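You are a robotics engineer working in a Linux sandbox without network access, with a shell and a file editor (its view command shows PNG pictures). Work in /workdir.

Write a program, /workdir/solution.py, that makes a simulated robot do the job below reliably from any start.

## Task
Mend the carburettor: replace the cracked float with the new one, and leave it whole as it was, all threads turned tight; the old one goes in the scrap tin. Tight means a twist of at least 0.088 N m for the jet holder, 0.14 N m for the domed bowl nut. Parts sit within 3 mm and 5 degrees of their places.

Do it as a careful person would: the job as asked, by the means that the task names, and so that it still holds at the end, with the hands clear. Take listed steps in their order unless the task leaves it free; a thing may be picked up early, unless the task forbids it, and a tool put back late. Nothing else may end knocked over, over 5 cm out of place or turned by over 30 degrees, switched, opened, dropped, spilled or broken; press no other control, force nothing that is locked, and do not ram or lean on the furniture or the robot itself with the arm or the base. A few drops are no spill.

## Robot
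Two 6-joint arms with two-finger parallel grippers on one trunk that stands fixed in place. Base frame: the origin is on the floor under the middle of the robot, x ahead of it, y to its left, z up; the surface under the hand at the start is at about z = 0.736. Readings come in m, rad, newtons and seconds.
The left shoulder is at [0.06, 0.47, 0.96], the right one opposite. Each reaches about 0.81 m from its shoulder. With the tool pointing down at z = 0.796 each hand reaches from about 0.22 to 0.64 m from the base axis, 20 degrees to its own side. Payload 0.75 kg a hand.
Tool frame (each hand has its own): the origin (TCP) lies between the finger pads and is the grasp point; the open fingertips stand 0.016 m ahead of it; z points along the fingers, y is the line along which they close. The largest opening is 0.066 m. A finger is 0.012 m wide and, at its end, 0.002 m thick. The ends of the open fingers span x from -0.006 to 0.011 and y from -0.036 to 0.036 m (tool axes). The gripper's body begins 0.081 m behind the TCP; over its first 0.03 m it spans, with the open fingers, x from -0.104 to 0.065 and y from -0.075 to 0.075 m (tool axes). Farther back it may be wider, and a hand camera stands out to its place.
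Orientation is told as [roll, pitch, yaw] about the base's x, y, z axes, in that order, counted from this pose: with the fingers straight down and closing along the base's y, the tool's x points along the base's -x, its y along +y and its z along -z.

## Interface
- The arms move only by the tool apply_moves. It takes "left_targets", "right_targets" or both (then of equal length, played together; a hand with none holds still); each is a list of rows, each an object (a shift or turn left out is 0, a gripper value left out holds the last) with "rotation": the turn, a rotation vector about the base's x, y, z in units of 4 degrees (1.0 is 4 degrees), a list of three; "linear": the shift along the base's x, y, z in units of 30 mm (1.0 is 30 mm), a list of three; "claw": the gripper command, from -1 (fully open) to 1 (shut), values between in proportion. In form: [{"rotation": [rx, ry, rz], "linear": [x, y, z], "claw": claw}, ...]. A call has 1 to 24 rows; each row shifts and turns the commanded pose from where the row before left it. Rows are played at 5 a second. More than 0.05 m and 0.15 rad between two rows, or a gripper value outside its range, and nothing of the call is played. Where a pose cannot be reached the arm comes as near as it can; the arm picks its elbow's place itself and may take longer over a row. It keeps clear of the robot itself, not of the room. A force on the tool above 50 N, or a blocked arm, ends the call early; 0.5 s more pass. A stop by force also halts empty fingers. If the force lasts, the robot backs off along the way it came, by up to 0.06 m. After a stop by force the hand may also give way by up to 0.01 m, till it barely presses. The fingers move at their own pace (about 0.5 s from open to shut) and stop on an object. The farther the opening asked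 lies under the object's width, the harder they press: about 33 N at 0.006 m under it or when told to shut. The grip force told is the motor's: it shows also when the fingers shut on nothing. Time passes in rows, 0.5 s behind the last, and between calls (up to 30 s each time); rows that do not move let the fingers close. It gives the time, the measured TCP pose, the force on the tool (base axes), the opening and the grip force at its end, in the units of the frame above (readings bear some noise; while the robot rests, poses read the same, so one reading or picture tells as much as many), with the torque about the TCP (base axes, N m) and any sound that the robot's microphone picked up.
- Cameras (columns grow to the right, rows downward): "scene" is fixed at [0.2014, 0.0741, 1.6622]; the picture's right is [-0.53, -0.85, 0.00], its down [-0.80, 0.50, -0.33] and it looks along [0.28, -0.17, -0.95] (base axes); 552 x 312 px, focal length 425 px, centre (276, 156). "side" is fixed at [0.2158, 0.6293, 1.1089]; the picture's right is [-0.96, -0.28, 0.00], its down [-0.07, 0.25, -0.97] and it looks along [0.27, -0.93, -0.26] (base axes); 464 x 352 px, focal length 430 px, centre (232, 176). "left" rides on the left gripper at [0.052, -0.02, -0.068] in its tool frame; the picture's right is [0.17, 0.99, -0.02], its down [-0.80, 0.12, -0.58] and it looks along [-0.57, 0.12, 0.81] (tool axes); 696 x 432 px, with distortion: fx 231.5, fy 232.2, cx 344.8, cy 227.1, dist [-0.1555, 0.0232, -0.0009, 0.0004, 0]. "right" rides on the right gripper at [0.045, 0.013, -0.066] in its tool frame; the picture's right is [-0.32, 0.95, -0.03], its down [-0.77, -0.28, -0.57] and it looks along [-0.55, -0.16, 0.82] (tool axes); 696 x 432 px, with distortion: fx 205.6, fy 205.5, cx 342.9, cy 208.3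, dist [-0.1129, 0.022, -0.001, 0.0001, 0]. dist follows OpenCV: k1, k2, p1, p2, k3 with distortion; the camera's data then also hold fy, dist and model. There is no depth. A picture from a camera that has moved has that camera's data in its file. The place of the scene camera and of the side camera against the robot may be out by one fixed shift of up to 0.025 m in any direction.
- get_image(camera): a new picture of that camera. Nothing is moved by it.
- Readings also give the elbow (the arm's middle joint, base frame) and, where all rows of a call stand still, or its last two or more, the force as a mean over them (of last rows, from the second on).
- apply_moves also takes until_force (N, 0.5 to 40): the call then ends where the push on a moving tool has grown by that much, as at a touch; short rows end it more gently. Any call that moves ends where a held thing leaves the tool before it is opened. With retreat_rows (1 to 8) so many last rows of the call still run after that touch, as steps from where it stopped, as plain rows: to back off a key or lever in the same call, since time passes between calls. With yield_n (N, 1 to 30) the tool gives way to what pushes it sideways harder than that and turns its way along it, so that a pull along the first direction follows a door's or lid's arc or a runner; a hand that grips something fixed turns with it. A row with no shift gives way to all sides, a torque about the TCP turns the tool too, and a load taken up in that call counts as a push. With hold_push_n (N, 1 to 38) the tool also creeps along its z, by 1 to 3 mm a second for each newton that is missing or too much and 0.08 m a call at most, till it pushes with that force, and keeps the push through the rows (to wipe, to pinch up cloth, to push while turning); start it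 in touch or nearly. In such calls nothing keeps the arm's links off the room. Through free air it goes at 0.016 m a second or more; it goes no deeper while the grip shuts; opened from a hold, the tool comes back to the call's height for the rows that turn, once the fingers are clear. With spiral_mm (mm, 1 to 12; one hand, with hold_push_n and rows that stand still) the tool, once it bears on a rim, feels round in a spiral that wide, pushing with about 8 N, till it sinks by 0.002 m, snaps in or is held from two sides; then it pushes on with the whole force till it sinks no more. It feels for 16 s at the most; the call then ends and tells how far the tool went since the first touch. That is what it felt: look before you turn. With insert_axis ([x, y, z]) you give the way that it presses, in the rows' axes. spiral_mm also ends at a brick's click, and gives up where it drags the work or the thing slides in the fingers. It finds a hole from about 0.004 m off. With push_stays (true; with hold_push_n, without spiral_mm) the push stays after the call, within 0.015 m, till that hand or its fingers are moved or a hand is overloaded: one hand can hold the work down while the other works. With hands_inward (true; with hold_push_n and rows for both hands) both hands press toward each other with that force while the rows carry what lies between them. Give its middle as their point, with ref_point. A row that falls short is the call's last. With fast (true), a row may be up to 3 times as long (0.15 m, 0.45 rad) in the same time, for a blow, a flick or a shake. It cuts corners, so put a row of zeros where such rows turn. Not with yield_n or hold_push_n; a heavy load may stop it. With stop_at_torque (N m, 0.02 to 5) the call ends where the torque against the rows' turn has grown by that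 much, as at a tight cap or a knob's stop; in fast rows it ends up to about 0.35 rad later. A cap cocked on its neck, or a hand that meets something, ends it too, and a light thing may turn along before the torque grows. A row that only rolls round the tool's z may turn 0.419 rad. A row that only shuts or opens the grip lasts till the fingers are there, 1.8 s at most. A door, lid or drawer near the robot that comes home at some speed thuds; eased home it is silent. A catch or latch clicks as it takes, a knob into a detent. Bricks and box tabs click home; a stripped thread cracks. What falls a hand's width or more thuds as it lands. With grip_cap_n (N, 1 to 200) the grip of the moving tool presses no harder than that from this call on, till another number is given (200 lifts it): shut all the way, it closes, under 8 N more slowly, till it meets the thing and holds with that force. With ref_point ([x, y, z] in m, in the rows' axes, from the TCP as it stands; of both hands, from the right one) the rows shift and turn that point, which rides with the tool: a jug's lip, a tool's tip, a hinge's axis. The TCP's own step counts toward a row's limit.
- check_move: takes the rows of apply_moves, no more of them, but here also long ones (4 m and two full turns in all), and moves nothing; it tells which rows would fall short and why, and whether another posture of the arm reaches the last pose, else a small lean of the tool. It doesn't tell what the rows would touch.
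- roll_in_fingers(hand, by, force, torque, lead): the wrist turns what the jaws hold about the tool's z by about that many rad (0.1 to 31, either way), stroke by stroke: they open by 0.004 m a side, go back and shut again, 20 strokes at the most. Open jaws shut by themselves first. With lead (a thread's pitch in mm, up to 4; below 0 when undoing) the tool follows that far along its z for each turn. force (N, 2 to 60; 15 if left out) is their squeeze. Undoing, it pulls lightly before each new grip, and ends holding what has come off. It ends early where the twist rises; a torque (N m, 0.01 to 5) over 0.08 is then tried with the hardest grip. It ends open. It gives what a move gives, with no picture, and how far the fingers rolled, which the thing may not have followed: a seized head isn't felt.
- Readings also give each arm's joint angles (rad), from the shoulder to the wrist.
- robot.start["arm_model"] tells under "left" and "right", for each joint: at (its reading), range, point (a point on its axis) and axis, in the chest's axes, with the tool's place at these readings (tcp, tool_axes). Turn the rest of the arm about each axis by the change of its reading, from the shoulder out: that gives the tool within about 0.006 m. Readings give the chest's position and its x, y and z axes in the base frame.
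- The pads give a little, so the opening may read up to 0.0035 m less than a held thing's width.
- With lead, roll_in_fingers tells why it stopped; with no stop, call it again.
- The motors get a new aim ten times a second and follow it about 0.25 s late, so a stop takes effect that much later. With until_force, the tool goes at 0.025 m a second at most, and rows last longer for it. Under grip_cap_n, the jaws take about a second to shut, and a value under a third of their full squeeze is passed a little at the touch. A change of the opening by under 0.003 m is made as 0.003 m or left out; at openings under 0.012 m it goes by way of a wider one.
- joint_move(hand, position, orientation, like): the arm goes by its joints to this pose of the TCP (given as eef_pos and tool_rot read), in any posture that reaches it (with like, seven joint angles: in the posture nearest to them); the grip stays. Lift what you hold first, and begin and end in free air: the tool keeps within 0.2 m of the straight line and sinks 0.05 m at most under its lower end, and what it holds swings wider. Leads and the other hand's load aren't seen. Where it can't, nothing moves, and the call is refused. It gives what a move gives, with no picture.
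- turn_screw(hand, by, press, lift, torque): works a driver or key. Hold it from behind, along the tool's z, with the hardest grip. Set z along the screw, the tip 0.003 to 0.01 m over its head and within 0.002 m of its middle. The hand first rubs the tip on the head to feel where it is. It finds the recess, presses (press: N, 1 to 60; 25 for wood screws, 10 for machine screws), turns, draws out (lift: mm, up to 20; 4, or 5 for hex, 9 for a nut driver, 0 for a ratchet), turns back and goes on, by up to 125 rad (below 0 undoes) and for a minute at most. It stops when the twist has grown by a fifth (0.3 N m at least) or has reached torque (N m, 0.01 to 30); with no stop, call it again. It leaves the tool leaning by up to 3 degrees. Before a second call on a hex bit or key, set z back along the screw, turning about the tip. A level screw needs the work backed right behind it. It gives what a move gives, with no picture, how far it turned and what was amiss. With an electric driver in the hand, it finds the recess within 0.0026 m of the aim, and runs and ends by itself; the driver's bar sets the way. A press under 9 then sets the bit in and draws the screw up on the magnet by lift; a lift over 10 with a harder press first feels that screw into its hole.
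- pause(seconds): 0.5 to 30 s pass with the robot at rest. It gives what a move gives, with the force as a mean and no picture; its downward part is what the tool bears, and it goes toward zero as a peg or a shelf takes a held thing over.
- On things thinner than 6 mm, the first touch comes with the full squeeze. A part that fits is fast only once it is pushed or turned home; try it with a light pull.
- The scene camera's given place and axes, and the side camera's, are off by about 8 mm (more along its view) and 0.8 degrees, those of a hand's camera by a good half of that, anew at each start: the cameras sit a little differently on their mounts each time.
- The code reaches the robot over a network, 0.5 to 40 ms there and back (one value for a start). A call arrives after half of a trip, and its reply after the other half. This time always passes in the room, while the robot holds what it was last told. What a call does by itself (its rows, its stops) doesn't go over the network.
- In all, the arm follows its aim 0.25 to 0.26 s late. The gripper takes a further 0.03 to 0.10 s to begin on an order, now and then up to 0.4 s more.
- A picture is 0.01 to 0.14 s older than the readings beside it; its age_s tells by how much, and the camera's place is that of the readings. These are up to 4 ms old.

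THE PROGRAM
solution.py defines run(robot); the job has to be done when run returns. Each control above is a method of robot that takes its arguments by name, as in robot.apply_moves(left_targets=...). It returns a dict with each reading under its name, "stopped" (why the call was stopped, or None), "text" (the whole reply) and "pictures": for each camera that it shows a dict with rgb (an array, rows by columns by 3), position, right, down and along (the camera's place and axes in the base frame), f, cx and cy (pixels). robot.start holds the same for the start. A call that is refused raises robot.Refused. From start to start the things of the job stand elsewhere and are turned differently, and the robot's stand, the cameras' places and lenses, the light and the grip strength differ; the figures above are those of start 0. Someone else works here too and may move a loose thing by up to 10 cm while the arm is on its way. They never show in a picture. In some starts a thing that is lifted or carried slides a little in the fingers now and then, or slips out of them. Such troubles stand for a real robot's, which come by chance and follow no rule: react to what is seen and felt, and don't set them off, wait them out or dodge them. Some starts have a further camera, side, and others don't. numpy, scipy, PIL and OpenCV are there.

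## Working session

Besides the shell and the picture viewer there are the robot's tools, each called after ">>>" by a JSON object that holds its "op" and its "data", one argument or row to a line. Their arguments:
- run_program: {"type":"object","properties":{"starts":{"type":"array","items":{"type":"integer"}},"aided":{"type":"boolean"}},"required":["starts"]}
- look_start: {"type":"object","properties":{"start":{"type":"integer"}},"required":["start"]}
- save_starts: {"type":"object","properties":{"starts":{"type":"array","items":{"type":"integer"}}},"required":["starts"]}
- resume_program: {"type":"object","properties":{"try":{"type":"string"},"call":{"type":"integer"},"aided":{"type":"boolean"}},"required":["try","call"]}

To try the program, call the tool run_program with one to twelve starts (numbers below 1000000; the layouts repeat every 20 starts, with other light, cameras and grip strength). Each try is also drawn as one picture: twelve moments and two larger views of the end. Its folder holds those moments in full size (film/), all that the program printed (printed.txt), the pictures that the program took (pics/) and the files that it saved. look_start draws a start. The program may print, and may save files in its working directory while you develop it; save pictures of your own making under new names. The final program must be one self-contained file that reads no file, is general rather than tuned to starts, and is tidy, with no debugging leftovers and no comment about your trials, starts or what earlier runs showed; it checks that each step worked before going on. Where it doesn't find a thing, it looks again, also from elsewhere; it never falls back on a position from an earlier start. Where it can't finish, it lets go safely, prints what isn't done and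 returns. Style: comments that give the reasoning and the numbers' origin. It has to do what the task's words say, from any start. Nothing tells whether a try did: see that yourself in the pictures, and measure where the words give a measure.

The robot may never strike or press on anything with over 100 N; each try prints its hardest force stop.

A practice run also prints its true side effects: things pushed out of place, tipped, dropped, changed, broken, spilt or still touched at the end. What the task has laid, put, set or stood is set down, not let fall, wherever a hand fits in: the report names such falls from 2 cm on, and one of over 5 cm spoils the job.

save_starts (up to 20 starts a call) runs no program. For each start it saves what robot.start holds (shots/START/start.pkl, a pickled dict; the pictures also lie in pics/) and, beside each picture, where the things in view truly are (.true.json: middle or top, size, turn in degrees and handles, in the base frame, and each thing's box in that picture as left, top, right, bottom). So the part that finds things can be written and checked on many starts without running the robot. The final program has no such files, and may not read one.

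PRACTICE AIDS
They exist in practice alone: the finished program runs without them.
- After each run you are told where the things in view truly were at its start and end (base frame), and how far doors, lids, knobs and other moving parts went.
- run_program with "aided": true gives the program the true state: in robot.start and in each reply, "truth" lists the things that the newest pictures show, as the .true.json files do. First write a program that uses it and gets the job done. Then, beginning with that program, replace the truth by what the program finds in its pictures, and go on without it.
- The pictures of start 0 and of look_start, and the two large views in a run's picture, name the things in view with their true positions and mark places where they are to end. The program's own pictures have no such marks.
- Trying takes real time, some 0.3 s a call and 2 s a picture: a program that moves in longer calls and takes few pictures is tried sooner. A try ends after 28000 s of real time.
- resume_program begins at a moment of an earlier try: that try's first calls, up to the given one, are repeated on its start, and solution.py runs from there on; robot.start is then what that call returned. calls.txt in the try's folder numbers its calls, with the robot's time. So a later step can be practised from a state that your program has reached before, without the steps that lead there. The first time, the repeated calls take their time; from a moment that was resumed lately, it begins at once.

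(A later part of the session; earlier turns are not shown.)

```bash
cd /workdir && sed -n 1130,1480p solution.py
```

```text
            views = self.walk_round(arm, lean)
            foot = next((at for radius in (0.02, 0.12) for at in [self.body_in(views, radius)] if at is not None), None)
            if foot is not None:
                moved = foot - self.foot
                if arm is self.main:
                    self.foot = self.foot + moved * LEVEL
                else:
                    arm.shift_frame(-moved)
                if norm(moved) < 0.008:
                    return
            self.last_round = None
        raise Trouble("the carburettor is no longer where it stood")

    def proof(self, part):
        """The score that shows a part to be on the stud. The old float's own rim looks much like the baffle's."""
        return 0.84 if part.name == "baffle" and self.parts["cracked float"].on == "stud" else part.proof

    def inspect(self, arm, part):
        """Score and place of a part at the stud: as low as it can go by itself, or (less likely) perched higher up.
        Only the nuts and the washer are small enough to lie beside the stud."""
        views, found = self.walk_round(arm), []
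        low = self.seat(part) + UP * np.clip(part.place[2] - self.seat(part)[2], 0, part.turns * PITCH)
        doubt = 0.3 if part.home else 0.15
        for rise in [0, *np.arange(0.006, self.table + STUD_TOP * self.mm + 0.003 - low[2], 0.003)]:
            places, scores = search(views, part.fitted, low + UP * rise, 0.025 if part.radius < 0.015 else 0.006)
            found.append((scores.max() - doubt * (rise > 0), rise, places[scores.argmax()]))
        score, rise, place = max(found, key=lambda option: option[0])
        # For all but a washer that hangs askew, a weak match does not outweigh having felt the part go home.
        part.home = part.home and not rise and (score > part.proof or part.name != "washer")
        return score, place

    def body(self):
        """Upright cylinders (foot, radius, height) round the carburettor's base, flanges and bowl."""
        return [(self.foot, 0.072, 0.025), (self.foot, 0.06, 0.09), (self.foot, 0.03, 0.155)]

    def things(self, but):
        """The same for all that stands on the bench, but for one part."""
        loose = [(p.place, p.radius, p.height) for p in self.parts.values() if p.on == "table" and p is not but]
        return self.body() + [(self.tin, 0.066, 0.025)] + loose

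    def vantages(self, arm, place, R):
        """Pictures from high over a place, then from six spots round it."""
        for offset in [np.zeros(3), *circles([(0.11, 0)], 6)]:
            spot = place + offset + arm.stand_back(R, 0.18, 0.07)
            spot[:2] = np.clip(spot[:2], (0.25, -SIDE_LIMIT), (0.52, SIDE_LIMIT))       # between trunk and leaflet
            self.travel(arm, self.overhead(arm, spot, R), R, None if arm.load else FULL_OPENING)
            yield arm.look(), offset

    def levels(self):
        """The heights at which a loose part can lie: the table's and the board's."""
        return self.table, self.table + BOARD_SIZE[2] * self.mm

    def hide_body(self, view, share):
        """A copy of a view with that share of the carburettor's width masked: it has brass and steel of its own."""
        solids = [at + circles([(share * radius, 0), (share * radius, height)]) for at, radius, height in self.body()]
        view = copy.copy(view)
        view.hidden = view.hidden | cover(view, solids)
        return view

    def paper(self, places):
        """How high the leaflet stands over these places."""
        return ndimage.map_coordinates(self.leaflet, (places - self.spots[0, 0]).T[:2] / 0.01, order=0, mode="nearest")

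    def doubts(self, part, places):
        """What to take off the scores of places at the wrong height for the board, or where another part lies."""
        wrong = (outside(places, *self.board) < part.radius / 2) != (places[:, 2] > self.table + 0.004)
        return 0.1 * wrong + sum(norm((places - other.place) * LEVEL) < other.radius + 0.005
                                 for other in self.parts.values() if other is not part and other.on != "stud")

    def sight(self, view, part, centre, radius, levels):
        """Score and place of a part that stands upright at one of these heights."""
        found, views = [], [self.hide_body(view, 1.0 if radius > 0.1 else 0.7)]
        for level in levels:
            places, scores = search(views, part.marks, np.r_[centre[:2], level], radius)
            scores -= self.doubts(part, places)
            found.append((scores.max(), places[scores.argmax()]))
        score, place = max(found, key=lambda option: option[0])
        place = fit(views, part.rims, place, [0.003, 0.003, 1e-5, 0.0004])[0] if score > 0.3 else place
        return score, place

    def sight_again(self, arm, part):
        """A last look from close by, where the camera's error is least."""
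        score, place = self.sight(arm.look(), part, part.place, 0.015, [part.place[2]])
        if score < 0.4:
            raise Mishap("the %s has been moved" % part.name)
        part.place = place

    def sight_fallen(self, views, part, centre, radius):
        """Score, place and axis of a part that may lie on any face, searched in tiles of 3 cm."""
        views, found = [self.hide_body(view, 0.7) for view in views], []
        images = [measure(view, part.rims[0][1]) for view in views]
        tiles = level_grid(centre[:2] - radius, centre[:2] + radius + 0.001, 0.03, 0).reshape(-1, 3)
        ways, step = (12, 0.0012) if radius else (24, 0.0005)
        for axis, level, tile in itertools.product(part.ways_to_lie(ways), self.levels(), tiles):
            grid = level_grid(tile[:2] - 0.015, tile[:2] + 0.015, step, level)
            places = grid.reshape(-1, 3)
            fits = np.mean([[outline(view, image, solid, places).reshape(grid.shape[:2])
                             for view, image in zip(views, images)] for solid in part.solids(axis)], axis=0)
            # The views may disagree on the place by 2 mm, which must not count against the shape.
            scores = (0.85 * ndimage.maximum_filter(fits, (1, 9, 9)) + 0.15 * fits).mean(0).ravel()
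            scores += 0.04 * (axis[2] > 0) - self.doubts(part, places)
            if radius:      # a wide search would find some outline or other in the leaflet's drawings and the tin
                by_tin = (norm(places - self.tin) < 0.075) & (part.name != "cracked float")
                scores -= 0.25 * (by_tin | (self.paper(places) > 0))
            found.append((scores.max(), places[scores.argmax()], axis))
        return max(found, key=lambda option: option[0])

    def examine(self, arm, part, near):
        """Look at a place from three sides, as closely as there is room for, and note how the part lies there."""
        views = []
        for spin in (2.0, -2.0, 0.0):
            R = arm.attitude(near, spin)
            for height in np.linspace(2 * part.radius + 0.015, 0.18, 7):
                place = arm.within_reach(near + UP * height + arm.stand_back(R, height, 0.02), R, 0.45)
                if self.clearance(arm, part, place - UP * part.hold, R, FULL_OPENING) > 0.012:
                    self.travel(arm, place, R, FULL_OPENING)
                    views.append(arm.look())
                    break
        score, place, axis = self.sight_fallen(views, part, near, 0) if views else (0, None, None)
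        if score > 0.45:
            part.place, part.axis, part.on = place, axis, "table"
        return score > 0.45

    def look_for(self, arm, part, lean, upset=False):
        """Find a loose part 10 cm round its last place (farther from the later vantages); gives the view or None."""
        for view, offset in self.vantages(arm, part.place, arm.attitude(part.place, 0.0, lean)):
            for radius in (0.015, 0.13):
                score, place = self.sight(view, part, part.place + offset * (radius > 0.1), radius, self.levels())
                if score > (0.7 if radius > 0.1 else 0.62):
                    part.place, part.axis, part.on = place, UP, "table"
                    if upset and part.falls:        # from afar, a fallen part can pass for an upright one
                        self.examine(arm, part, place)
                    return view
            score, place, _ = self.sight_fallen([view], part, part.place + offset, 0.12)
            if score > 0.55 and self.examine(arm, part, place):
                return view
        return None

    def look_in_hand(self, arm, part):
        """A part may have slid along the pads as they shut or on the way: steer by where it is now."""
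        view = arm.look(with_load=True)
        places, scores = search([view], part.held, arm.p, 0.006, 0.0006)
        scores[np.abs((places - arm.p) @ arm.R[:, 1]) > 0.0015] = 0
        if scores.max() > 0.5:
            part.place = fit([view], part.held, places[scores.argmax()], [0.002, 0.002, 1e-5, 0.0002], 0.0012)[0]
            arm.carry(part)

    def lies_in_tin(self, view, part):
        view.hidden = view.hidden | cover(view, [part.place + circles([(part.radius, 0), (part.radius, part.height)])])
        score, tin, yaw = find_tin([view], np.r_[part.place[:2], self.table], 0.13, TIN_SIZE * self.mm)
        return score > 0.25 and outside(part.place, tin, yaw, TIN_SIZE * self.mm) < -part.radius / 2

    def track_down(self, arm, part, lean, upset):
        """See where a part has got to. A doubtful match on the stud counts only if the table shows none."""
        at_stud = norm((part.place - self.foot) * LEVEL) < 0.03
        score, place = self.inspect(self.main, part) if at_stud else (0, None)
        view = None if score > self.proof(part) else self.look_for(arm, part, lean, upset)
        part.home = part.home and not view
        if view and part.name == "cracked float" and self.lies_in_tin(view, part):
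            part.on = "tin"
        elif not view and score > (0.45 if part.home else 0.52):
            part.place, part.on = place, "stud"
            self.locate_body(self.main)
            if part.small and norm((place - self.foot) * LEVEL) > 0.007:
                # It lies beside the stud, where the bowl's dome is some 3 mm lower.
                part.place, part.on, part.home = place - 0.003 * UP, "body", False
        elif not view:
            raise Trouble("the %s cannot be found" % part.name)

    def locate_tin(self, arm, part, lean):
        """The tin may have been moved: look till the hand is over the place where it shows."""
        for _ in range(3):
            views = []
            for view, _ in self.vantages(arm, self.tin, self.stance(arm, part, self.tin, lean)[1]):
                views.append(view)          # the held float hides another piece of the tin in each
                score, tin, _ = find_tin(views, self.tin, 0.13, TIN_SIZE * self.mm)
                if score > 0.35:
                    break
            else:
                raise Trouble("the scrap tin cannot be found")
            moved, self.tin = norm(tin - self.tin), tin
            if moved < 0.012:
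                return

    # ------------------------------------------------------------ moving about

    def withdraw(self):
        """Lift the working hand clear and put both arms to their own sides."""
        if self.working:
            self.working.glide(self.overhead(self.working, self.working.p, self.working.R), self.working.R)
        for arm in [self.working] if self.working else self.arms:
            self.stand_by(arm)
        self.working = None

    def travel(self, arm, place, R, opening=None):
        """Go to a pose by way of a level that is above everything, and come to rest there."""
        if self.working not in (None, arm):
            self.withdraw()
        self.working = arm
        low = min(place[2], arm.p[2]) < self.table + STUD_TOP * self.mm
        if norm((place - arm.p) * LEVEL) > 0.012 or (low and norm(turn_between(arm.R, R)) > 0.1):
            for waypoint, axes in ((arm.p, arm.R), (place, R)):
                waypoint = self.overhead(arm, waypoint, axes)
                arm.glide(waypoint, axes)
                arm.settle(waypoint, axes, 0.006)
            arm.refresh()
        arm.glide(place, R, pace=0.012)
        arm.settle(place, R, 0.002, 0.004)
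        arm.steady(opening=opening)

    def overhead(self, arm, place, R):
        """The point over a place at which the hand and its load pass 3 cm above the carburettor."""
        return arm.within_reach(np.r_[place[:2], self.table + NUT_TOP * self.mm + 0.03], R, 0.4)

    def clearance(self, arm, part, place, R, opening):
        """Least gap between what stands about and the open hand, wrist and forearm, round a part at a place."""
        hand = [corner for corners in finger_solids(opening) for corner in corners]
        hand += itertools.product(np.linspace(-0.104, 0.065, 9), np.linspace(-0.075, 0.075, 8), (-0.081, -0.12, -0.16))
        hand = place + UP * part.hold + (np.array(hand) - UP * TIP) @ R.T
        wrist = place - 0.22 * R[:, 2] + circles([(0.04, -0.03)], 8)
        hand = np.vstack([hand] + [wrist + share * (arm.kin.shoulder - wrist) for share in (0, 0.15, 0.3)])
        paper = self.paper(hand)
        gaps = [np.maximum(norm((hand - at) * LEVEL) - radius, hand[:, 2] - at[2] - height)
                for at, radius, height in self.things(part) if norm((place - at) * LEVEL) > 0.03]
        gaps += [np.where(paper > 0, (hand[:, 2] - self.table - paper) / 2, 1.0),
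                 SIDE_LIMIT + 0.13 - np.abs(hand[:, 1]), hand[:, 0] - TRUNK_FRONT]
        return np.min(gaps)

    def strain(self, arm, part, place, R):
        """What speaks against these tool axes, at a place and high over it: a straight elbow or wrist, a near miss."""
        low, high = postures = [arm.kin.posture(np.r_[place[:2], z] - R[:, 2] * TIP, R)
                                for z in (place[2], self.table + STUD_TOP * self.mm + 0.012 + part.hold)]
        if not all(q is not None and arm.kin.allows(q) and q[2] > 0.25 and q[4] > 0.28 for q in postures):
            return np.inf
        gap = self.clearance(arm, part, place, R, part.opening)
        return 2 * max(0.75 - high[2], 0) + 2 * max(0.45 - low[4], 0) + 30 * max(0.015 - gap, 0) + 300 * max(-gap, 0)

    def stance(self, arm, part, place, lean):
        """The cost and the tool axes of the best way for this arm to hold a part at a place with this lean.
        Scrap may go into the tin a little tilted: at 0.24 rad the float's edge dips by 5 mm."""
        tilts = (0, 0.12, -0.12, 0.24, -0.24) if norm((place - self.tin) * LEVEL) < 0.001 else (0,)
        ways = [(lean + tilt + 1.5 * abs(tilt) + 0.1 * abs(spin), arm.attitude(place, spin, lean + tilt))
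                for tilt in tilts for spin in (0, 0.3, -0.3, 0.6, -0.6, 1, -1, 1.5, -1.5, 2, -2, 2.6, -2.6)
                if lean + tilt == 0 or (lean + tilt > 0 and abs(spin) <= 0.6)]
        return min(((cost + self.strain(arm, part, place, R), R) for cost, R in ways), key=lambda way: way[0])

    def slant(self, arm, part, place, headings, inner, outer):
        """The cost and the tool axes that lean a direction in the tool (inner) nearest to one in the room (outer)."""
        ways = [turn(UP * heading) @ turn([0, lean, 0]) @ FINGERS_DOWN
                for lean in np.linspace(-MOST_LEAN, MOST_LEAN, 7) for heading in headings]
        return min(((np.arccos(0.9999 * outer @ R @ inner) + 0.3 * self.strain(arm, part, place, R), R) for R in ways),
                   key=lambda way: way[0])

    def route(self, part, places):
        """The arm and lean that best serve all these places. Small parts are left to the main arm, held upright."""
        leans = np.radians(np.arange(0, 41, 5)) if not part.small else [0.0]
        arms = self.arms if "float" in part.name else [self.main]
        ways = [(sum(self.stance(arm, part, place, lean)[0] for place in places), arm, lean)
                for arm in arms for lean in leans]
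        cost, arm, lean = min(ways, key=lambda way: way[0] + 0.1 * (way[1] is not self.main))
        if cost == np.inf:
            raise Trouble("the %s is out of reach" % part.name)
        return arm, lean

    def free_spots(self, arm, part):
        """Spots with room for a part. First come those at easy reach (0.42 m from the shoulder), near the
        carburettor but clear of trunk and leaflet; the fixed table is liked better than the loose board."""
        need = max(part.radius, part.opening / 2) + 0.022
        free = (self.room > need) & (np.abs(self.spots[..., 1]) < SIDE_LIMIT)
        for at, radius, height in self.things(part):
            free &= norm((self.spots - at) * LEVEL) > need + radius + min(max(height, part.height), 0.04)
        spots = self.spots[free]
        cost = (np.abs(norm((spots - arm.kin.shoulder) * LEVEL) - 0.42) + 0.3 * norm(spots - self.foot)
                + 3 * np.maximum(0.19 - norm(spots - self.foot), 0) + 0.06 * (spots[:, 2] > self.table + 0.004)
                + np.maximum(0.06 - self.room[free], 0)
                + 2 * np.maximum(spots[:, 0] - self.foot[0] - 0.1, 0) + 2 * np.maximum(0.3 - spots[:, 0], 0))
        if not len(spots):
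            raise Trouble("there is no free place for the %s" % part.name)
        return spots[np.argsort(cost)][:300]

    def parking_spot(self, arm, part, lean):
        for spot in self.free_spots(arm, part):
            if self.stance(arm, part, spot, lean)[0] < lean + 0.3:
                return spot
        raise Trouble("no free place for the %s is within reach" % part.name)

    # ------------------------------------------------------------ taking and setting down

    def grip_point(self, part, R, height):
        """Where the fingertips go to hold a part at that height. Nuts stay nearer the axis that they turn on,
        and the thin washer nearer the fingertips' lowest point."""
        back = PAD_MIDDLE * (0.7 if part.turns or not part.hold else 1)
        # A leaning fingertip's lowest corner hangs lower, by its 8 mm half width times the lean.
        return part.place - back * unit(R[:, 0] * LEVEL) + UP * (height + 0.008 * norm(R[:2, 2]))

    def touch_down(self, arm, part, R):
        """Lower the open fingers till they rest beside the part, which tells how high it lies."""
        goal = self.grip_point(part, R, part.rest)
        arm.creep(goal - 0.014 * UP, R, step=0.0015)
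        arm.bear(1 if part.hold else 3)
        if abs(arm.p[2] - goal[2]) > (0.012 if part.on == "table" else 0.006):
            raise Mishap("the fingers did not get round the %s" % part.name)
        if part.on == "table":
            part.place = part.place + UP * (arm.p[2] - goal[2])

    def rest_round(self, arm, part, R):
        """Bring the fingertips to rest on both sides of a part that is too thin to take from a hover."""
        arm.release(part.width + 0.009)
        for _ in range(5):
            self.touch_down(arm, part, R)
            if part.on == "table":
                self.sight_again(arm, part)
            goal = self.grip_point(part, R, 0)
            miss = (goal - arm.p) @ R
            if -0.002 < miss[0] < 0.003 and abs(miss[1]) < 0.002:
                return True
            arm.creep(goal + 0.003 * UP, R, limit=8)
            arm.settle(np.r_[goal[:2], arm.p[2]], R)
        return False

    def hover_round(self, arm, part, R):
        """Bring the fingertips to both sides of a part, at its holding height."""
        arm.release(part.opening)
        if part.on == "table":
            self.touch_down(arm, part, R)
            free = arm.creep(self.grip_point(part, R, part.hold), R, limit=8)
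            self.sight_again(arm, part)             # the touch may have dragged the part or the board along
        else:
            free = arm.creep(self.grip_point(part, R, part.hold), R)
        goal = self.grip_point(part, R, part.hold)
        if free:
            arm.settle(np.r_[goal[:2], max(goal[2], arm.p[2] - 0.001)], R)
            arm.steady()
        else:
            arm.bear(0)
        return arm.p[2] < goal[2] + 0.003 and norm((arm.p - goal) * LEVEL) < 0.0025

    def grasp(self, arm, part, R):
        """Close on a part from just above it."""
        if not (self.hover_round if part.hold else self.rest_round)(arm, part, R):
            raise Mishap("the fingers did not get round the %s" % part.name)
        arm.grip(part.squeeze)
        if not -0.004 < arm.width - part.width < 0.003:     # the pads give up to 3.5 mm
            raise Mishap("the fingers missed the %s" % part.name)
        arm.carry(part)

    def rise(self, arm, part):
        """Open, and go straight up till the fingers are clear of the part and the stud."""
        top = max(arm.p[2], part.place[2] + part.height)
        if norm((arm.p - self.foot) * LEVEL) < 0.03:
            top = max(top, self.table + STUD_TOP * self.mm)
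```

```bash
cd /workdir && sed -n 1480,1790p solution.py
```

```text
            top = max(top, self.table + STUD_TOP * self.mm)
        line, R = arm.tcp + arm.R[:, 2] * TIP, arm.R
        arm.release(max(part.opening, arm.width + 0.008))
        arm.creep(arm.within_reach(np.r_[line[:2], top + 0.008], R, 0.25), R, step=0.004, limit=8)

    def let_go(self, arm, part, on):
        """Take the pressure off first, or the opening fingers would drag the part."""
        arm.bear(1)
        part.place, part.on = arm.p.copy(), on
        self.rise(arm, part)

    def set_down(self, arm, part, lean, on):
        """Lower the held part into the tin or onto a free spot till that takes its weight."""
        if on == "tin":
            self.locate_tin(arm, part, lean)
        place = self.tin + UP * TIN_FLOOR * self.mm if on == "tin" else self.parking_spot(arm, part, lean)
        R = self.stance(arm, part, place, lean)[1]
        self.travel(arm, place + UP * (0.035 if on == "tin" else 0.022), R)
        if arm.creep(place - 0.014 * UP, R):
            raise Trouble("nothing took the %s's weight" % part.name)
        self.let_go(arm, part, on)

    def pick_up(self, arm, part, lean):
        """Take a part that stands upright on the bench, after seeing that it is still there."""
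        was = part.place
        if not self.look_for(arm, part, lean) or norm(part.place - was) > 0.02 or part.axis[2] < 1:
            raise Mishap("the %s has been moved" % part.name)
        R = self.stance(arm, part, part.place, lean)[1]
        self.travel(arm, part.place + UP * (part.height + 0.015), R, FULL_OPENING)
        self.sight_again(arm, part)
        self.grasp(arm, part, R)
        arm.creep(arm.p + 0.008 * UP, R, step=0.004, limit=8)

    def stand_up(self, arm, part):
        """Take a part that has fallen over, or into a tight spot, with the hand leaning;
        then set it down at a free spot, leaning whichever way brings it nearest to upright."""
        any_way = np.radians(np.arange(0, 360, 30))
        along = (part.place - self.foot) * LEVEL if part.on == "body" else part.axis      # the fingers close across it
        headings = any_way if along[2] else any_way[::6] + np.arctan2(*along[1::-1])
        R = self.slant(arm, part, part.place, headings, -UP, part.axis)[1]
        if self.strain(arm, part, part.place, R) > 10:
            raise Trouble("the fallen %s cannot be reached" % part.name)
        middle, across = part.place + part.middle(part.axis), part.width if part.axis[2] > 0 else 2 * part.radius
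        goal = middle + R @ [-0.003, 0, 0.004]              # the part's middle well on the pads
        self.travel(arm, goal + UP * (part.radius + 0.015), R, across + 0.016)
        if not arm.creep(goal, R):
            arm.bear(0)
        arm.grip(min(part.squeeze, 10))
        if not 0.75 < arm.width / across < 1.25:
            raise Mishap("the fingers missed the %s" % part.name)
        part.place, axis = middle, part.axis @ arm.R
        arm.carry(part)
        _, R, spot = min(((*self.slant(arm, part, spot, any_way, axis, UP), spot)
                          for spot in self.free_spots(arm, part)[::20]), key=lambda way: round(way[0], 1))
        self.travel(arm, spot + UP * (part.radius + 0.025), R)
        if arm.creep(spot - 0.01 * UP, R):
            raise Trouble("nothing took the %s's weight" % part.name)
        # Let go while still on its edge, it would fall back; dragged along, it swings on over between the fingers.
        for _ in range(3 if R[2] @ axis < 0.7 else 0):
            arm.bear(4)
            arm.nudge(-0.007 * unit(R @ axis * LEVEL), R)
        arm.bear(0)
        part.place = np.r_[arm.p[:2], spot[2]]
        arm.release(FULL_OPENING)
        arm.creep(arm.p + UP * 2 * part.radius, R, step=0.004, limit=8)

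    # ------------------------------------------------------------ on and off the stud

    def draw_off(self, arm, R):
        """Lift the held part clear of the stud. False if it resists, since a harder pull would lift the body."""
        above = self.foot + UP * (STUD_TOP * self.mm + 0.01)
        free = arm.creep(above, R, step=0.003, limit=4.5)
        return free

    def take_off(self, arm, part, lean):
        """Get a part off the stud, starting with the hand above it."""
        R, part.home = arm.attitude(self.foot, 0.0, lean), False
        part.place = np.r_[self.foot[:2], part.place[2]]
        if part.turns and part.place[2] < self.seat(part)[2] + (part.turns - 0.5) * PITCH:
            return self.unscrew(arm, part)
        self.grasp(arm, part, R)
        for angle in (0.6, -1.2, 1.2, -1.2, 0.6):
            if self.draw_off(arm, R):
                return
            if part.turns:          # it only seemed to lie loose on its thread
                arm.bear(0)
                return self.unscrew(arm, part, part.turns + 0.2)
            arm.bear(-2)            # a part that binds on the stud comes loose when twisted under a light pull
            if not lean:
                arm.roll(angle)
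                R = arm.upright()
        self.thread_on(arm, part, R)
        self.let_go(arm, part, "stud")
        raise Mishap("the %s sticks on the stud" % part.name)

    def thread_on(self, arm, part, R):
        """Lower the held part over the stud till it rests on its seat, or a nut on its thread.

        Sliding it about would drag the loose body or tip the part in the fingers. So where it lands too high
        it is lifted again, and tried at the likeliest spot that the landings so far have not ruled out."""
        goal = self.seat(part) + UP * part.turns * PITCH
        spots = level_grid(goal[:2] - 0.004, goal[:2] + 0.004, 0.0004, goal[2]).reshape(-1, 3)
        chance = np.exp(-norm((spots - goal) @ R * [1, 1.5, 1]) / 0.0012)     # the fingers centre it along their y
        for _ in range(10):
            spot, above_tip = spots[chance.argmax()], self.table + STUD_TOP * self.mm + 0.004
            if arm.p[2] > above_tip + 0.002:
                arm.creep(np.r_[spot[:2], above_tip], R)
            arm.settle(np.r_[spot[:2], arm.p[2]], R, 0.0004)
            arm.creep(spot - 0.005 * UP, R, step=0.0015 if part.hold else 0.001)
            if arm.p[2] < goal[2] + part.leeway:
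                return True
            if part.name == "washer" and arm.p[2] < above_tip - 0.006:
                break                       # only a washer that has tipped in the fingers stops below the stud's tip
            slack = 0.0016 if arm.p[2] > goal[2] + 0.0105 else 0.001        # the fits get closer toward the seat
            chance *= 1 - 0.97 * np.exp(-(norm((spots - arm.p) * LEVEL) / slack) ** 4)
            arm.bear(0)
            arm.creep(arm.p + 0.003 * UP, R, limit=8)
        return False

    def put_on(self, arm, part, lean):
        """Fit the held part on the stud."""
        R = arm.attitude(self.foot, 2.6 if part.turns else 0.0, lean)       # wound back for a long first stroke
        self.travel(arm, arm.within_reach(self.foot + UP * (STUD_TOP * self.mm + 0.016), R, 0.2), R)
        if part.held:
            self.look_in_hand(arm, part)
        if not self.thread_on(arm, part, R):
            raise Mishap("the %s did not go over the stud" % part.name)
        if part.turns:
            self.screw_down(arm, part)
        else:
            self.let_go(arm, part, "stud")
        part.home = True

    # ------------------------------------------------------------ threads

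    def regrip(self, arm, part, end, squeeze, back=0.0):
        """Open, roll by whole sixths toward one end (+1, -1) of the wrist's range, centre and grip again."""
        arm.release(part.opening + 0.004)
        views, angle = [], end * SIXTH * np.floor((ROLL_END - end * arm.aim[5]) / SIXTH)
        for step in (angle - end * np.pi, end * np.pi):
            arm.roll(step, fast=True, rest=2)
            views.append(arm.look())
        # A stroke off centre drags the loose body along. From opposite sides, an error in height cancels.
        rims = self.landmark() + raised(part.fitted, part.place[2] - self.table)
        score, seen = pinpoint(views, rims, self.foot, 0.01)
        if score > 0.4:
            self.foot, part.place = np.r_[seen[:2], self.table], np.r_[seen[:2], part.place[2]]
        arm.refresh()
        goal = part.place + UP * part.hold - back * arm.upright()[:, 0]
        for _ in range(4):                  # a joint that had stuck may come free with a jump at any moment
            arm.settle(goal, arm.upright(), 0.0008)
            arm.steady()
            if arm.p[2] < goal[2] + 0.0025:
                arm.grip(squeeze)
                if abs(arm.width - part.width) < 0.004:
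                    return
                arm.release(part.opening + 0.004)
        raise Mishap("the fingers missed the %s" % part.name)

    def face_flats(self, arm, part):
        """Feel the hexagon's width at three angles and turn the fingers to where it is least."""
        widths = []
        for _ in range(3):
            arm.grip(10)
            widths.append(arm.width)
            arm.release(part.opening)
            arm.roll(SIXTH / 3)
        widest = np.angle(np.dot(widths, np.exp(2j * np.pi * np.arange(3) / 3))) / 6
        arm.roll(widest - SIXTH / 2)

    def unscrew(self, arm, part, turns=0.0):
        """Undo a nut that is already so many turns out, and lift it off once it has had a turn more than it needs."""
        arm.release(part.opening)
        arm.creep(part.place + UP * part.hold, arm.upright())
        arm.steady()
        self.face_flats(arm, part)
        start, free = part.place[2], self.seat(part)[2] + part.turns * PITCH
        while turns < part.turns + 4:
            self.regrip(arm, part, 1, part.squeeze if turns else HARD_GRIP, PAD_MIDDLE / 2 * (turns > part.turns))
            arm.bear(1 if turns else 8)         # keeps the loose body from turning along while the thread breaks free
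            before = arm.q[5]
            arm.roll(-ROLL_END - arm.aim[5])
            turns += (before - arm.q[5]) / (2 * np.pi)
            part.place[2] = min(start + turns * PITCH, free)
            arm.bear(1)
            if turns > part.turns + 0.9:
                arm.carry(part)
                if self.draw_off(arm, arm.upright()):
                    return
                arm.bear(0)
                arm.carry(None)
        raise Mishap("the %s does not come off" % part.name)

    def screw_down(self, arm, part):
        """Run the nut down its thread, in short steps near the end, till the twist rises; then tighten it."""
        turns, twists, start = 0.0, [], self.seat(part)[2] + part.turns * PITCH
        while turns < part.turns + 3:
            arm.bear(5 if arm.load else 3)
            snug = False
            while arm.aim[5] < ROLL_END - 0.2 and not snug:
                step = min(0.4 if turns < part.turns - 1.7 else 0.14, ROLL_END - 0.1 - arm.aim[5])
                arm.roll(step)
                turns += step / (2 * np.pi)
                twists.append(arm.moment[2])
                idle = np.median(twists)                    # what the wrist's own friction reads
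                snug = len(twists) > 4 and twists[-1] > idle + 0.06 and arm.twist() > idle + 0.05
            if arm.load and arm.p[2] > start + 0.001 and self.draw_off(arm, arm.upright()):
                raise Mishap("the %s did not take its thread" % part.name)
            part.place, part.on = self.seat(part) + UP * max(part.turns - turns, 0) * PITCH, "stud"
            arm.carry(None)
            arm.bear(1)
            if snug and self.tighten(arm, part, idle):
                if turns < part.turns / 2:
                    raise Mishap("the %s jams on its thread" % part.name)
                return self.rise(arm, part)
            self.regrip(arm, part, -1, part.squeeze, PAD_MIDDLE / 2 * (turns > part.turns - 1.7))
        raise Mishap("the %s does not get tight" % part.name)

    def tighten(self, arm, part, idle):
        """Turn on till three readings in a row average 0.11 N m past the figure asked (one is good to 0.02).
        It is done briskly and pressing down, because the loose body creeps round for as long as the twist lasts."""
        self.regrip(arm, part, -1, HARD_GRIP, PAD_MIDDLE)
        arm.bear(12)
        twists, reached = [0.0, 0.0], 0.0
        while reached < part.torque + 0.11 and len(twists) < (22 if reached > 0.04 else 10):
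            arm.roll(0.04, rest=0)                          # the twist grows by 0.008 N m for each degree
            twists.append(arm.moment[2] - idle)
            reached = max(reached, np.mean(twists[-3:]))
        arm.bear(1)
        return reached > part.torque + 0.05

    # ------------------------------------------------------------ the steps

    def back_off(self, part):
        """Get the hand out of a mishap: put down what it still holds, else just open and rise."""
        arm = self.working
        lean = np.arcsin(norm(arm.R[:2, 2]))
        for _ in range(3):
            with contextlib.suppress(Mishap):
                if not arm.load:
                    return self.rise(arm, part)
                if norm((arm.p - self.foot) * LEVEL) < 0.03:
                    arm.bear(0)
                    if not self.draw_off(arm, arm.R):
                        return self.let_go(arm, part, "stud")
                return self.set_down(arm, part, lean if lean > 0.05 else 0.0, "table")
        raise Trouble("the %s hand cannot get clear of the %s" % (arm.side, part.name))

    def move(self, name, to):
        """Bring a part to the table, the tin or the stud, and see that it is there; go on from wherever it is."""
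        part, reason = self.parts[name], "the %s does not stay in its place" % name
        for _ in range(12):
            self.locate_body(self.main)
            goals = {"table": [], "tin": [self.tin], "stud": [self.seat(part)]}[to]
            arm, lean = self.route(part, [part.place] + goals)
            if arm is not self.main or lean:
                self.locate_body(arm, lean)
            cramped = self.stance(arm, part, part.place, lean)[0] > lean + 1.5
            upset = part.on == "body" or (part.on == "table" and (part.axis[2] < 1 or cramped))
            try:
                if upset:
                    self.stand_up(arm, part)
                elif part.on == "table" and to == "stud":
                    self.pick_up(arm, part, lean)
                    self.put_on(arm, part, lean)
                else:                       # a part that sits badly goes by way of the table, for a straight grip
                    (self.take_off if part.on == "stud" else self.pick_up)(arm, part, lean)
                    self.set_down(arm, part, lean, "tin" if to == "tin" else "table")
            except Mishap as mishap:
                reason, upset = str(mishap), True
                self.back_off(part)
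            self.track_down(arm, part, lean, upset)
            if part.on == to and {"table": part.axis[2] == 1, "tin": True, "stud": part.home}[to]:
                return
        raise Trouble(reason)

    def finish(self):
        """Lower whatever is still held till something takes its weight, let go, and take the hands away."""
        arm = self.working
        if arm and arm.load:
            arm.creep(np.r_[arm.p[:2], self.table - 0.01], arm.R)
            self.let_go(arm, arm.load, None)
        if arm:
            arm.release(FULL_OPENING)
        self.withdraw()


OUTER_PARTS = ["domed nut", "washer", "bowl", "jet holder", "baffle"]
STEPS = ([(name, "table") for name in OUTER_PARTS] + [("cracked float", "tin"), ("new float", "stud")]
         + [(name, "stud") for name in reversed(OUTER_PARTS)])


def run(robot):
    """Do the steps in their order; where one fails for good, let go safely and tell what is left."""
    job, to_do = Job(robot), list(STEPS)
    failures = Trouble, robot.Refused, ValueError, cv2.error        # the last two: a picture with nothing in it
    try:
        job.survey()
        while to_do:
            job.move(*to_do[0])
            to_do.pop(0)
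    except failures as trouble:
        print("Stopped: %s. Not done: %s." % (trouble, ", ".join("%s to the %s" % step for step in to_do)))
    try:
        job.finish()
    except failures as trouble:
        print("The hands are not clear: %s." % trouble)
```

```bash
cd /workdir && sed -n 620,900p solution.py
```

```text
    return np.dstack([green, 2.5 * (red - green), 2.5 * (blue - green)])


def sample(image, pixels):
    """The values at these pixels; NaN outside the picture."""
    pixels = np.asarray(pixels, np.float32)
    return cv2.remap(image, pixels, None, cv2.INTER_LINEAR, borderValue=(np.nan,) * 4)


def laid(views, images, grid):
    """The views' mean of some measure over a grid of points, and how many views see each point."""
    layers = np.array([sample(np.where(view.hidden, np.float32(np.nan), image), view.project(grid))
                       for view, image in zip(views, images)])
    seen = np.isfinite(layers).sum(0)
    return (np.nansum(layers, 0) / np.maximum(seen, 1)).astype(np.float32), seen


def ring_mean(image, inner, outer):
    reach = np.arange(-int(outer), int(outer) + 1)
    radius = np.hypot(reach[:, None], reach)
    kernel = ((radius >= inner) & (radius <= outer)).astype(np.float32)
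    return cv2.filter2D(image, -1, kernel / kernel.sum())


def find_carburettor(views, table):
    """The washer's place: a warm spot (brass, red) amid bare steel, 0.137 m above a blue foot."""
    step, low, high = 0.002, (0.2, -0.35), (0.62, 0.35)
    warmth = [tint(view, 0, 2) for view in views]
    blue, _ = laid(views, [np.clip(-w / 0.25, 0, 1) for w in warmth], level_grid(low, high, step, table + 0.01))
    best = (-1, None)
    for z in table + np.arange(0.119, 0.156, 0.006):
        grid = level_grid(low, high, step, z)
        warm, seen = laid(views, [np.clip(w, 0.1, 1.0) for w in warmth], grid)
        spot = np.maximum(ring_mean(warm, 0, 0.009 / step) - ring_mean(warm, 0.015 / step, 0.022 / step), 0)
        score = spot * np.minimum(ring_mean(blue, 0.02 / step, 0.05 / step) / 0.1, 1) * (seen >= 3)
        if score.max() > best[0]:
            best = score.max(), grid.reshape(-1, 3)[score.argmax()]
    return best


def best_rectangle(image, grid, allowed, size, weight):
    """Score, centre and yaw of the rectangle that fits a plan best; weight is told the distance outside its sides."""
    step, best = grid[1, 0, 0] - grid[0, 0, 0], (-1, None, 0)
    reach = step * int((norm(size) / 2 + 0.012) / step)
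    cells = level_grid((-reach, -reach), (reach + step / 2,) * 2, step, 0)
    for yaw in np.radians(np.arange(0, 180, 3)):
        kernel = weight(outside(cells, 0, yaw, size))
        score = np.where(allowed, cv2.filter2D(image, -1, kernel / np.abs(kernel).sum()), -1)
        if score.max() > best[0]:
            best = score.max(), grid.reshape(-1, 3)[score.argmax()], yaw
    return best


def outside(points, centre, yaw, size):
    """How far points lie outside a rectangle (negative within)."""
    return (np.abs((points - centre) @ turn(UP * yaw)) - size / 2)[..., :2].max(-1)


def find_tin(views, centre, radius, size):
    """Score (up to 1), centre and yaw of the red rectangle within radius of centre."""
    redness = [tint(view, 0, 1) for view in views]
    wood = np.percentile(np.hstack([red[~view.hidden][::20] for red, view in zip(redness, views)]), 65)
    grid, found = level_grid(centre[:2] - radius - 0.08, centre[:2] + radius + 0.08, 0.002, centre[2]), []
    # Most of a picture is wood. The tin's tint is 0.4 above the wood's, or half of that where it glares.
    for margin in (0.1, 0.2):
        images = [np.clip(2 * (red - np.float32(wood)) / margin - 2, -1, 1) for red in redness]
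        # Under the tin, the pictures are red both at the foot's and at the rim's height.
        red = np.minimum(laid(views, images, grid)[0], laid(views, images, grid + UP * size[2])[0])
        found.append(best_rectangle(red, grid, norm(grid - centre) <= radius, size,
                                    lambda beyond: np.where(beyond < 0, 1.0, -0.5 * (beyond < 0.01))))
    return max(found, key=lambda option: option[0])


class Plan:
    """The table seen from straight above, pieced together from one hand's views."""

    STEP = 0.002

    def __init__(self, views, level):
        self.views, self.grid = views, level_grid((0.1, -0.75), (0.7, 0.75), self.STEP, level)
        layers = np.sort([sample(np.where(view.hidden[..., None], np.float32(np.nan), view.rgb),
                                 view.project(self.grid)) for view in views], axis=0)
        # A brightish one of the views at each point is free of the arm's moving shadow.
        rgb = np.take_along_axis(layers, np.isfinite(layers).sum(0, keepdims=True) * 3 // 5, 0)[0]
        self.colour = contrasts(cv2.medianBlur(np.nan_to_num(rgb).astype(np.uint8), 7))     # without the planks' seams

    def board(self, near, size):
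        """Centre, yaw and size of the parts board, found by its outline."""
        outline = np.minimum(norm(cv2.morphologyEx(self.colour, cv2.MORPH_GRADIENT, np.ones((3, 3)))) / 0.16, 1)
        _, centre, yaw = best_rectangle(outline, self.grid, norm(self.grid - near) < 0.2, size,
                                        lambda beyond: np.where(abs(beyond) < 0.003, 1.0, -0.3 * (abs(beyond) < 0.012)))
        return centre, yaw, size

    def room(self):
        """Points of the table, a centimetre apart, and how far each is from its edge and from all that is not wood."""
        # The top is where the views agree on the grain; the 17 cells of that test reach past its edge.
        agreed = blur(np.sort(grain(self.views, self.grid)[2], axis=0)[-2] > 0.45, 4) > 0.5
        regions = ndimage.label(ndimage.binary_erosion(agreed, iterations=12))[0]
        largest = regions == np.bincount(regions[regions > 0]).argmax()
        hull = cv2.convexHull(cv2.findNonZero(np.uint8(largest)))
        top = cv2.fillConvexPoly(np.zeros(largest.shape, np.uint8), hull, 1)
        odd = blur(self.colour, 2) - np.median(self.colour[largest], axis=0)
        wood = (top > 0) & (odd[..., 0] < 0.4) & (norm(odd[..., 1:]) < 0.3)
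        room = ndimage.distance_transform_edt(np.pad(wood, 1))[1:-1, 1:-1] * self.STEP
        return self.grid[::5, ::5], room[::5, ::5]


def circles(rings, count=36):
    """Points of level circles given as (radius, height)."""
    angle = np.arange(count) * 2 * np.pi / count
    return np.vstack([np.c_[r * np.cos(angle), r * np.sin(angle), np.full(count, h)] for r, h in rings])


def cover(view, solids):
    """Mask of what convex solids, given by their corners, hide in a view."""
    mask = np.zeros(view.rgb.shape[:2], np.uint8)
    for corners in solids:
        pixels = view.project(corners)
        pixels = pixels[pixels[:, 0] > -999].round().astype(np.int32)
        if len(pixels) > 2:
            cv2.fillConvexPoly(mask, cv2.convexHull(pixels), 1)
    return mask > 0


def finger_solids(width):
    """The two fingers in the tool frame, as short pieces because the lens bends straight edges."""
    slices = [np.array([(x, side * (width / 2 + y), z) for x in (x0, x1) for y in (-0.0005, thick)])
              for side in (-1, 1) for z, x0, x1, thick in FINGER]
    return [np.vstack(slices[n:n + 2]) for n in range(len(slices)) if (n + 1) % len(FINGER)]


def measure(view, quality):
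    """A picture of one quality, scaled so that a clear edge is a step of about 1."""
    red, green, blue = np.moveaxis(np.log(blur(view.rgb, 0.6) + 12), 2, 0)
    image = {"red": lambda: (red - green) / 0.3,
             "brass": lambda: ((red + green) / 2 - blue) / 0.4,
             "not red": lambda: (2 * green - red - blue) / 0.6,
             "grey": lambda: (blue - red) / 0.2,
             "light": lambda: blue / 0.4,
             "dark": lambda: -red / 0.4,
             "any": lambda: contrasts(blur(view.rgb, 0.6)) / 0.4}[quality]()
    image[view.hidden] = np.nan
    return image


ROUND = circles([(1, 0)], 48)


def silhouette(view, centres, rings, facing):
    """For solids of stacked rings at these centres: the outline's points and whether each one is used.

    facing is the range of the cosine between a point's outward direction and the way to the camera.
    """
    radius, height = np.transpose(rings)
    to_camera = view.C - centres
    toward = to_camera @ ROUND.T
    growth = to_camera[:, 2, None, None] / (to_camera[:, 2, None, None] - height)
    ring = np.argmax(growth * radius - (growth - 1) * toward[:, :, None], axis=2)
    points = centres[:, None] + radius[ring][:, :, None] * ROUND + height[ring][:, :, None] * UP
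    cosine = toward / (norm(to_camera[:, :2])[:, None] + 1e-9)
    return points, (cosine >= facing[0]) & (cosine <= facing[1])


def search(views, rims, centre, radius, step=0.0012):
    """Places within radius of centre, and how well the rims fit the pictures there (0 to 1)."""
    places = level_grid(centre[:2] - radius, centre[:2] + radius, step, centre[2]).reshape(-1, 3)
    places = places[norm(places - centre) <= radius]
    total, count = np.zeros((2, len(places)))
    for view, (rings, quality, facing) in itertools.product(views, rims):
        image = measure(view, quality)
        for some in np.array_split(np.arange(len(places)), len(places) // 8000 + 1):
            points, used = silhouette(view, places[some], rings, facing)
            points, used, outward = points[:, ::2], used[:, ::2], ROUND[::2] * 1.2 * step
            fall = sample(image, view.project(points - outward)) - sample(image, view.project(points + outward))
            fall = np.where(used, np.clip(norm(fall) - 0.15 if fall.ndim == 3 else fall, -1, 1), np.nan)
            total[some] += np.nansum(fall, 1) / np.maximum(used.sum(1), 1)
            count[some] += np.isfinite(fall).sum(1) / np.maximum(used.sum(1), 1)
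    return places, total / np.maximum(count, len(rims) * max(0.7, 0.3 * len(views)))


def fit(views, rims, centre, spread, reach=0.003):
    """Move and widen the rims till they lie where the pictures fall off most steeply.

    spread tells how well x, y, z and the radius are known beforehand.
    Gives the centre and the share of the visible outline that lies on an edge.
    """
    images = [[measure(view, quality) for _, quality, _ in rims] for view in views]
    x, spread = np.zeros(4), np.array(spread)
    for narrowing in (1, 0.7, 0.5, 0.35, 0.35):
        rows = []
        for view, pictures in zip(views, images):
            pixel = norm(centre - view.C) / view.K[0, 0]
            span = max(2.5, narrowing * reach / pixel)
            along = np.arange(-span - 1, span + 1.01, 0.125) * pixel
            for (rings, _, facing), image in zip(rims, pictures):
                (points,), (used,) = silhouette(view, (centre + x[:3])[None], rings, facing)
                line = sample(image, view.project(points[:, None] + (x[3] + along)[:, None] * ROUND[:, None]))
                fall = line[:, :-16] - line[:, 16:]
                fall = norm(fall) if fall.ndim == 3 else fall
                used = used & np.isfinite(fall[:, fall.shape[1] // 2])
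                fall = np.nan_to_num(fall)
                edge = along[fall.argmax(1) + 8]
                sight = view.C - points
                J = np.c_[ROUND[:, :2], -np.sum(sight * ROUND, 1) / sight[:, 2], np.ones(len(ROUND))]
                rows.append(np.c_[J / pixel, (edge + J @ x) / pixel, np.clip(fall.max(1) / 0.6, 0, 1),
                                  np.full(len(J), 0.4 * span)][used])
        rows = np.vstack(rows)
        J, (seen, strength, tolerance) = rows[:, :4], rows[:, 4:].T
        for _ in range(4):
            weight = (strength / (1 + ((seen - J @ x) / tolerance) ** 2)) ** 2
            x = np.linalg.solve(J.T * weight @ J + np.diag(spread ** -2.0), J.T * weight @ seen)
    return centre + x[:3], np.sum((np.abs(seen - J @ x) < 1.5) & (strength > 0.4)) / max(len(J), 8)


def pinpoint(views, rims, centre, radius):
    """Score and place of rims that are seen from several sides, with their height unsure by 3 mm."""
    places, scores = max((search(views, rims, centre + UP * rise, radius) for rise in np.linspace(-0.003, 0.003, 5)),
                         key=lambda found: found[1].max())
    return scores.max(), fit(views, rims, places[scores.argmax()], [0.003, 0.003, 0.003, 0.0003], 0.002)[0]


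def outline(view, image, solid, places):
    """How well the outline of a convex solid, given by its corners about a place, fits at each of some close places."""
    middle = solid.mean(0)
    hull = cv2.convexHull(np.float32(view.project(places.mean(0) + solid)))[:, 0]
    way = np.r_[0, norm(np.roll(hull, -1, 0) - hull).cumsum() + 1e-6]
    edge = np.transpose([np.interp(np.arange(32) / 32 * way[-1], way[:-1], part, period=way[-1]) for part in hull.T])
    outward = 1.3 * unit((np.roll(edge, -1, 0) - np.roll(edge, 1, 0))[:, ::-1] * [1, -1] + 1e-9)
    pixels = view.project(places + middle)[:, None] + edge - view.project(places.mean(0) + middle)
    fall = sample(image, pixels - outward) - sample(image, pixels + outward)
    fall = np.clip(norm(fall) - 0.15 if fall.ndim == 3 else fall, -1, 1)
    return np.nansum(fall, 1) / np.maximum(np.isfinite(fall).sum(1), 0.6 * len(edge))


# ---------------------------------------------------------------- the carburettor's parts

# Sizes in mm at full scale, measured in the hand cameras; heights count from the carburettor's foot.
# The whole set may be some percent larger or smaller: the washer's height tells the factor.
WASHER_MIDDLE, STUD_TOP, NUT_TOP = 136.5, 146, 153.3
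TIN_SIZE, TIN_FLOOR, BOARD_SIZE = np.array([105, 95, 25]), 4, np.array([218, 168, 8])

# A rim is (stacked rings as (radius, height), the quality that falls off outward, the arc that is used).
ALL, NEAR, FAR = (-1, 1), (-0.2, 1), (-1, 0.15)
GASKET = [([(29.7, 85)], "dark", NEAR), ([(25.5, 89.5)], "light", NEAR)]
WASHER_EDGE = [([(10.3, -1.5), (10.3, 1.5)], "red", (-0.6, 1))]
STUD_RINGS = [(3, 137), (3, 144), (2.2, 145)]
FLOAT_RINGS = [(22, 0), (22.6, 1.5), (22.6, 15.5), (22, 17)]
BAFFLE_RINGS = [(18.8, 0), (18.8, 2.5)]
BOWL_RINGS = [(28.5, 0), (27.2, 40), (23.5, 44.5), (19.5, 46.3), (5.8, 50)]
WASHER_RINGS = [(10.3, 0), (10.3, 3)]
NUT_RINGS, JET_RINGS = [(7.4, 0), (7.4, 9.3), (5, 12.8), (1.8, 14.8)], [(8.8, 0), (8.8, 9.3)]
BOWL_HOLE, FLOAT_HOLE = ([(3.3, 50)], "dark", ALL), ([(8.2, 15.3)], "dark", ALL)

# seat: height of the underside when fitted. width: across the gripped faces. squeeze: N (the floats are thin).
# hold: the gripping fingertips' height above the underside. rest: the same where they touch down beside the part
#   (on the baffle's plate; wide open, the lower of the two tips touches a millimetre early).
# turns: of its thread till it is free, give or take one. torque: N m, the task's least figure.
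# leeway: how much too high it may read when it has gone home; caught on the way, it stands higher than that.
# rims: what its place is measured by. marks: what tells it from wood, shadows and the other parts, if not the rims.
# held: what shows between the fingers. fitted: what shows it on the stud, if not its first rim.
# proof: the score that this has to reach, midway between the scores with the part there and without it
#   (or, for the washer, with it hanging askew).
# falls: how it may lie other than upright. bore: radius of a hole that shows whichever way up it lies.
PARTS = {
    "domed nut": dict(seat=138, height=15, radius=8, width=14, hold=3, squeeze=20, turns=6.2, torque=0.14,
                      rims=[(NUT_RINGS, "brass", ALL)], marks=[(NUT_RINGS, "brass", ALL), (NUT_RINGS, "any", ALL)],
                      fitted=[(NUT_RINGS, "brass", FAR)]),     # its near side mirrors the washer's colour
    "washer": dict(seat=135, height=3, radius=10.4, width=20.8, hold=0, squeeze=20, leeway=2, proof=0.8, falls="",
                   rims=[(WASHER_RINGS, "red", ALL)], held=[(WASHER_RINGS, "red", NEAR)]),
    "bowl": dict(seat=85, height=50, radius=28.5, width=56, hold=16, rest=1, squeeze=20, falls="side over",
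                 rims=[(BOWL_RINGS, "any", ALL), BOWL_HOLE], marks=[(BOWL_RINGS[1:], "grey", ALL), BOWL_HOLE],
                 held=[BOWL_HOLE], fitted=[(BOWL_RINGS, "any", (-1, 0))], leeway=3.5),
    "jet holder": dict(seat=117.5, height=9.3, radius=9.6, width=16.8, hold=3.5, squeeze=20, turns=4, torque=0.088,
                       rims=[(JET_RINGS, "brass", ALL)], fitted=[(JET_RINGS, "brass", (-0.5, 1))],
                       marks=[(JET_RINGS, "brass", ALL), (JET_RINGS, "any", ALL), ([(5, 9.3)], "any", ALL)]),
    "baffle": dict(seat=107.5, height=10, radius=18.8, width=15.5, hold=4.5, rest=2.5, squeeze=20, falls="over",
                   rims=[(BAFFLE_RINGS, "any", ALL), (BAFFLE_RINGS, "grey", ALL)], bore=5.2,
                   marks=[(BAFFLE_RINGS, "grey", ALL), ([(5.2, 10)], "any", ALL)],
                   held=[(BAFFLE_RINGS, "dark", (0.7, 1))], proof=0.55),
    "cracked float": dict(seat=88.5, height=17, radius=22.6, width=45.2, hold=8, rest=1, squeeze=8,
                          rims=[(FLOAT_RINGS, "any", ALL), FLOAT_HOLE], proof=0.82),
```

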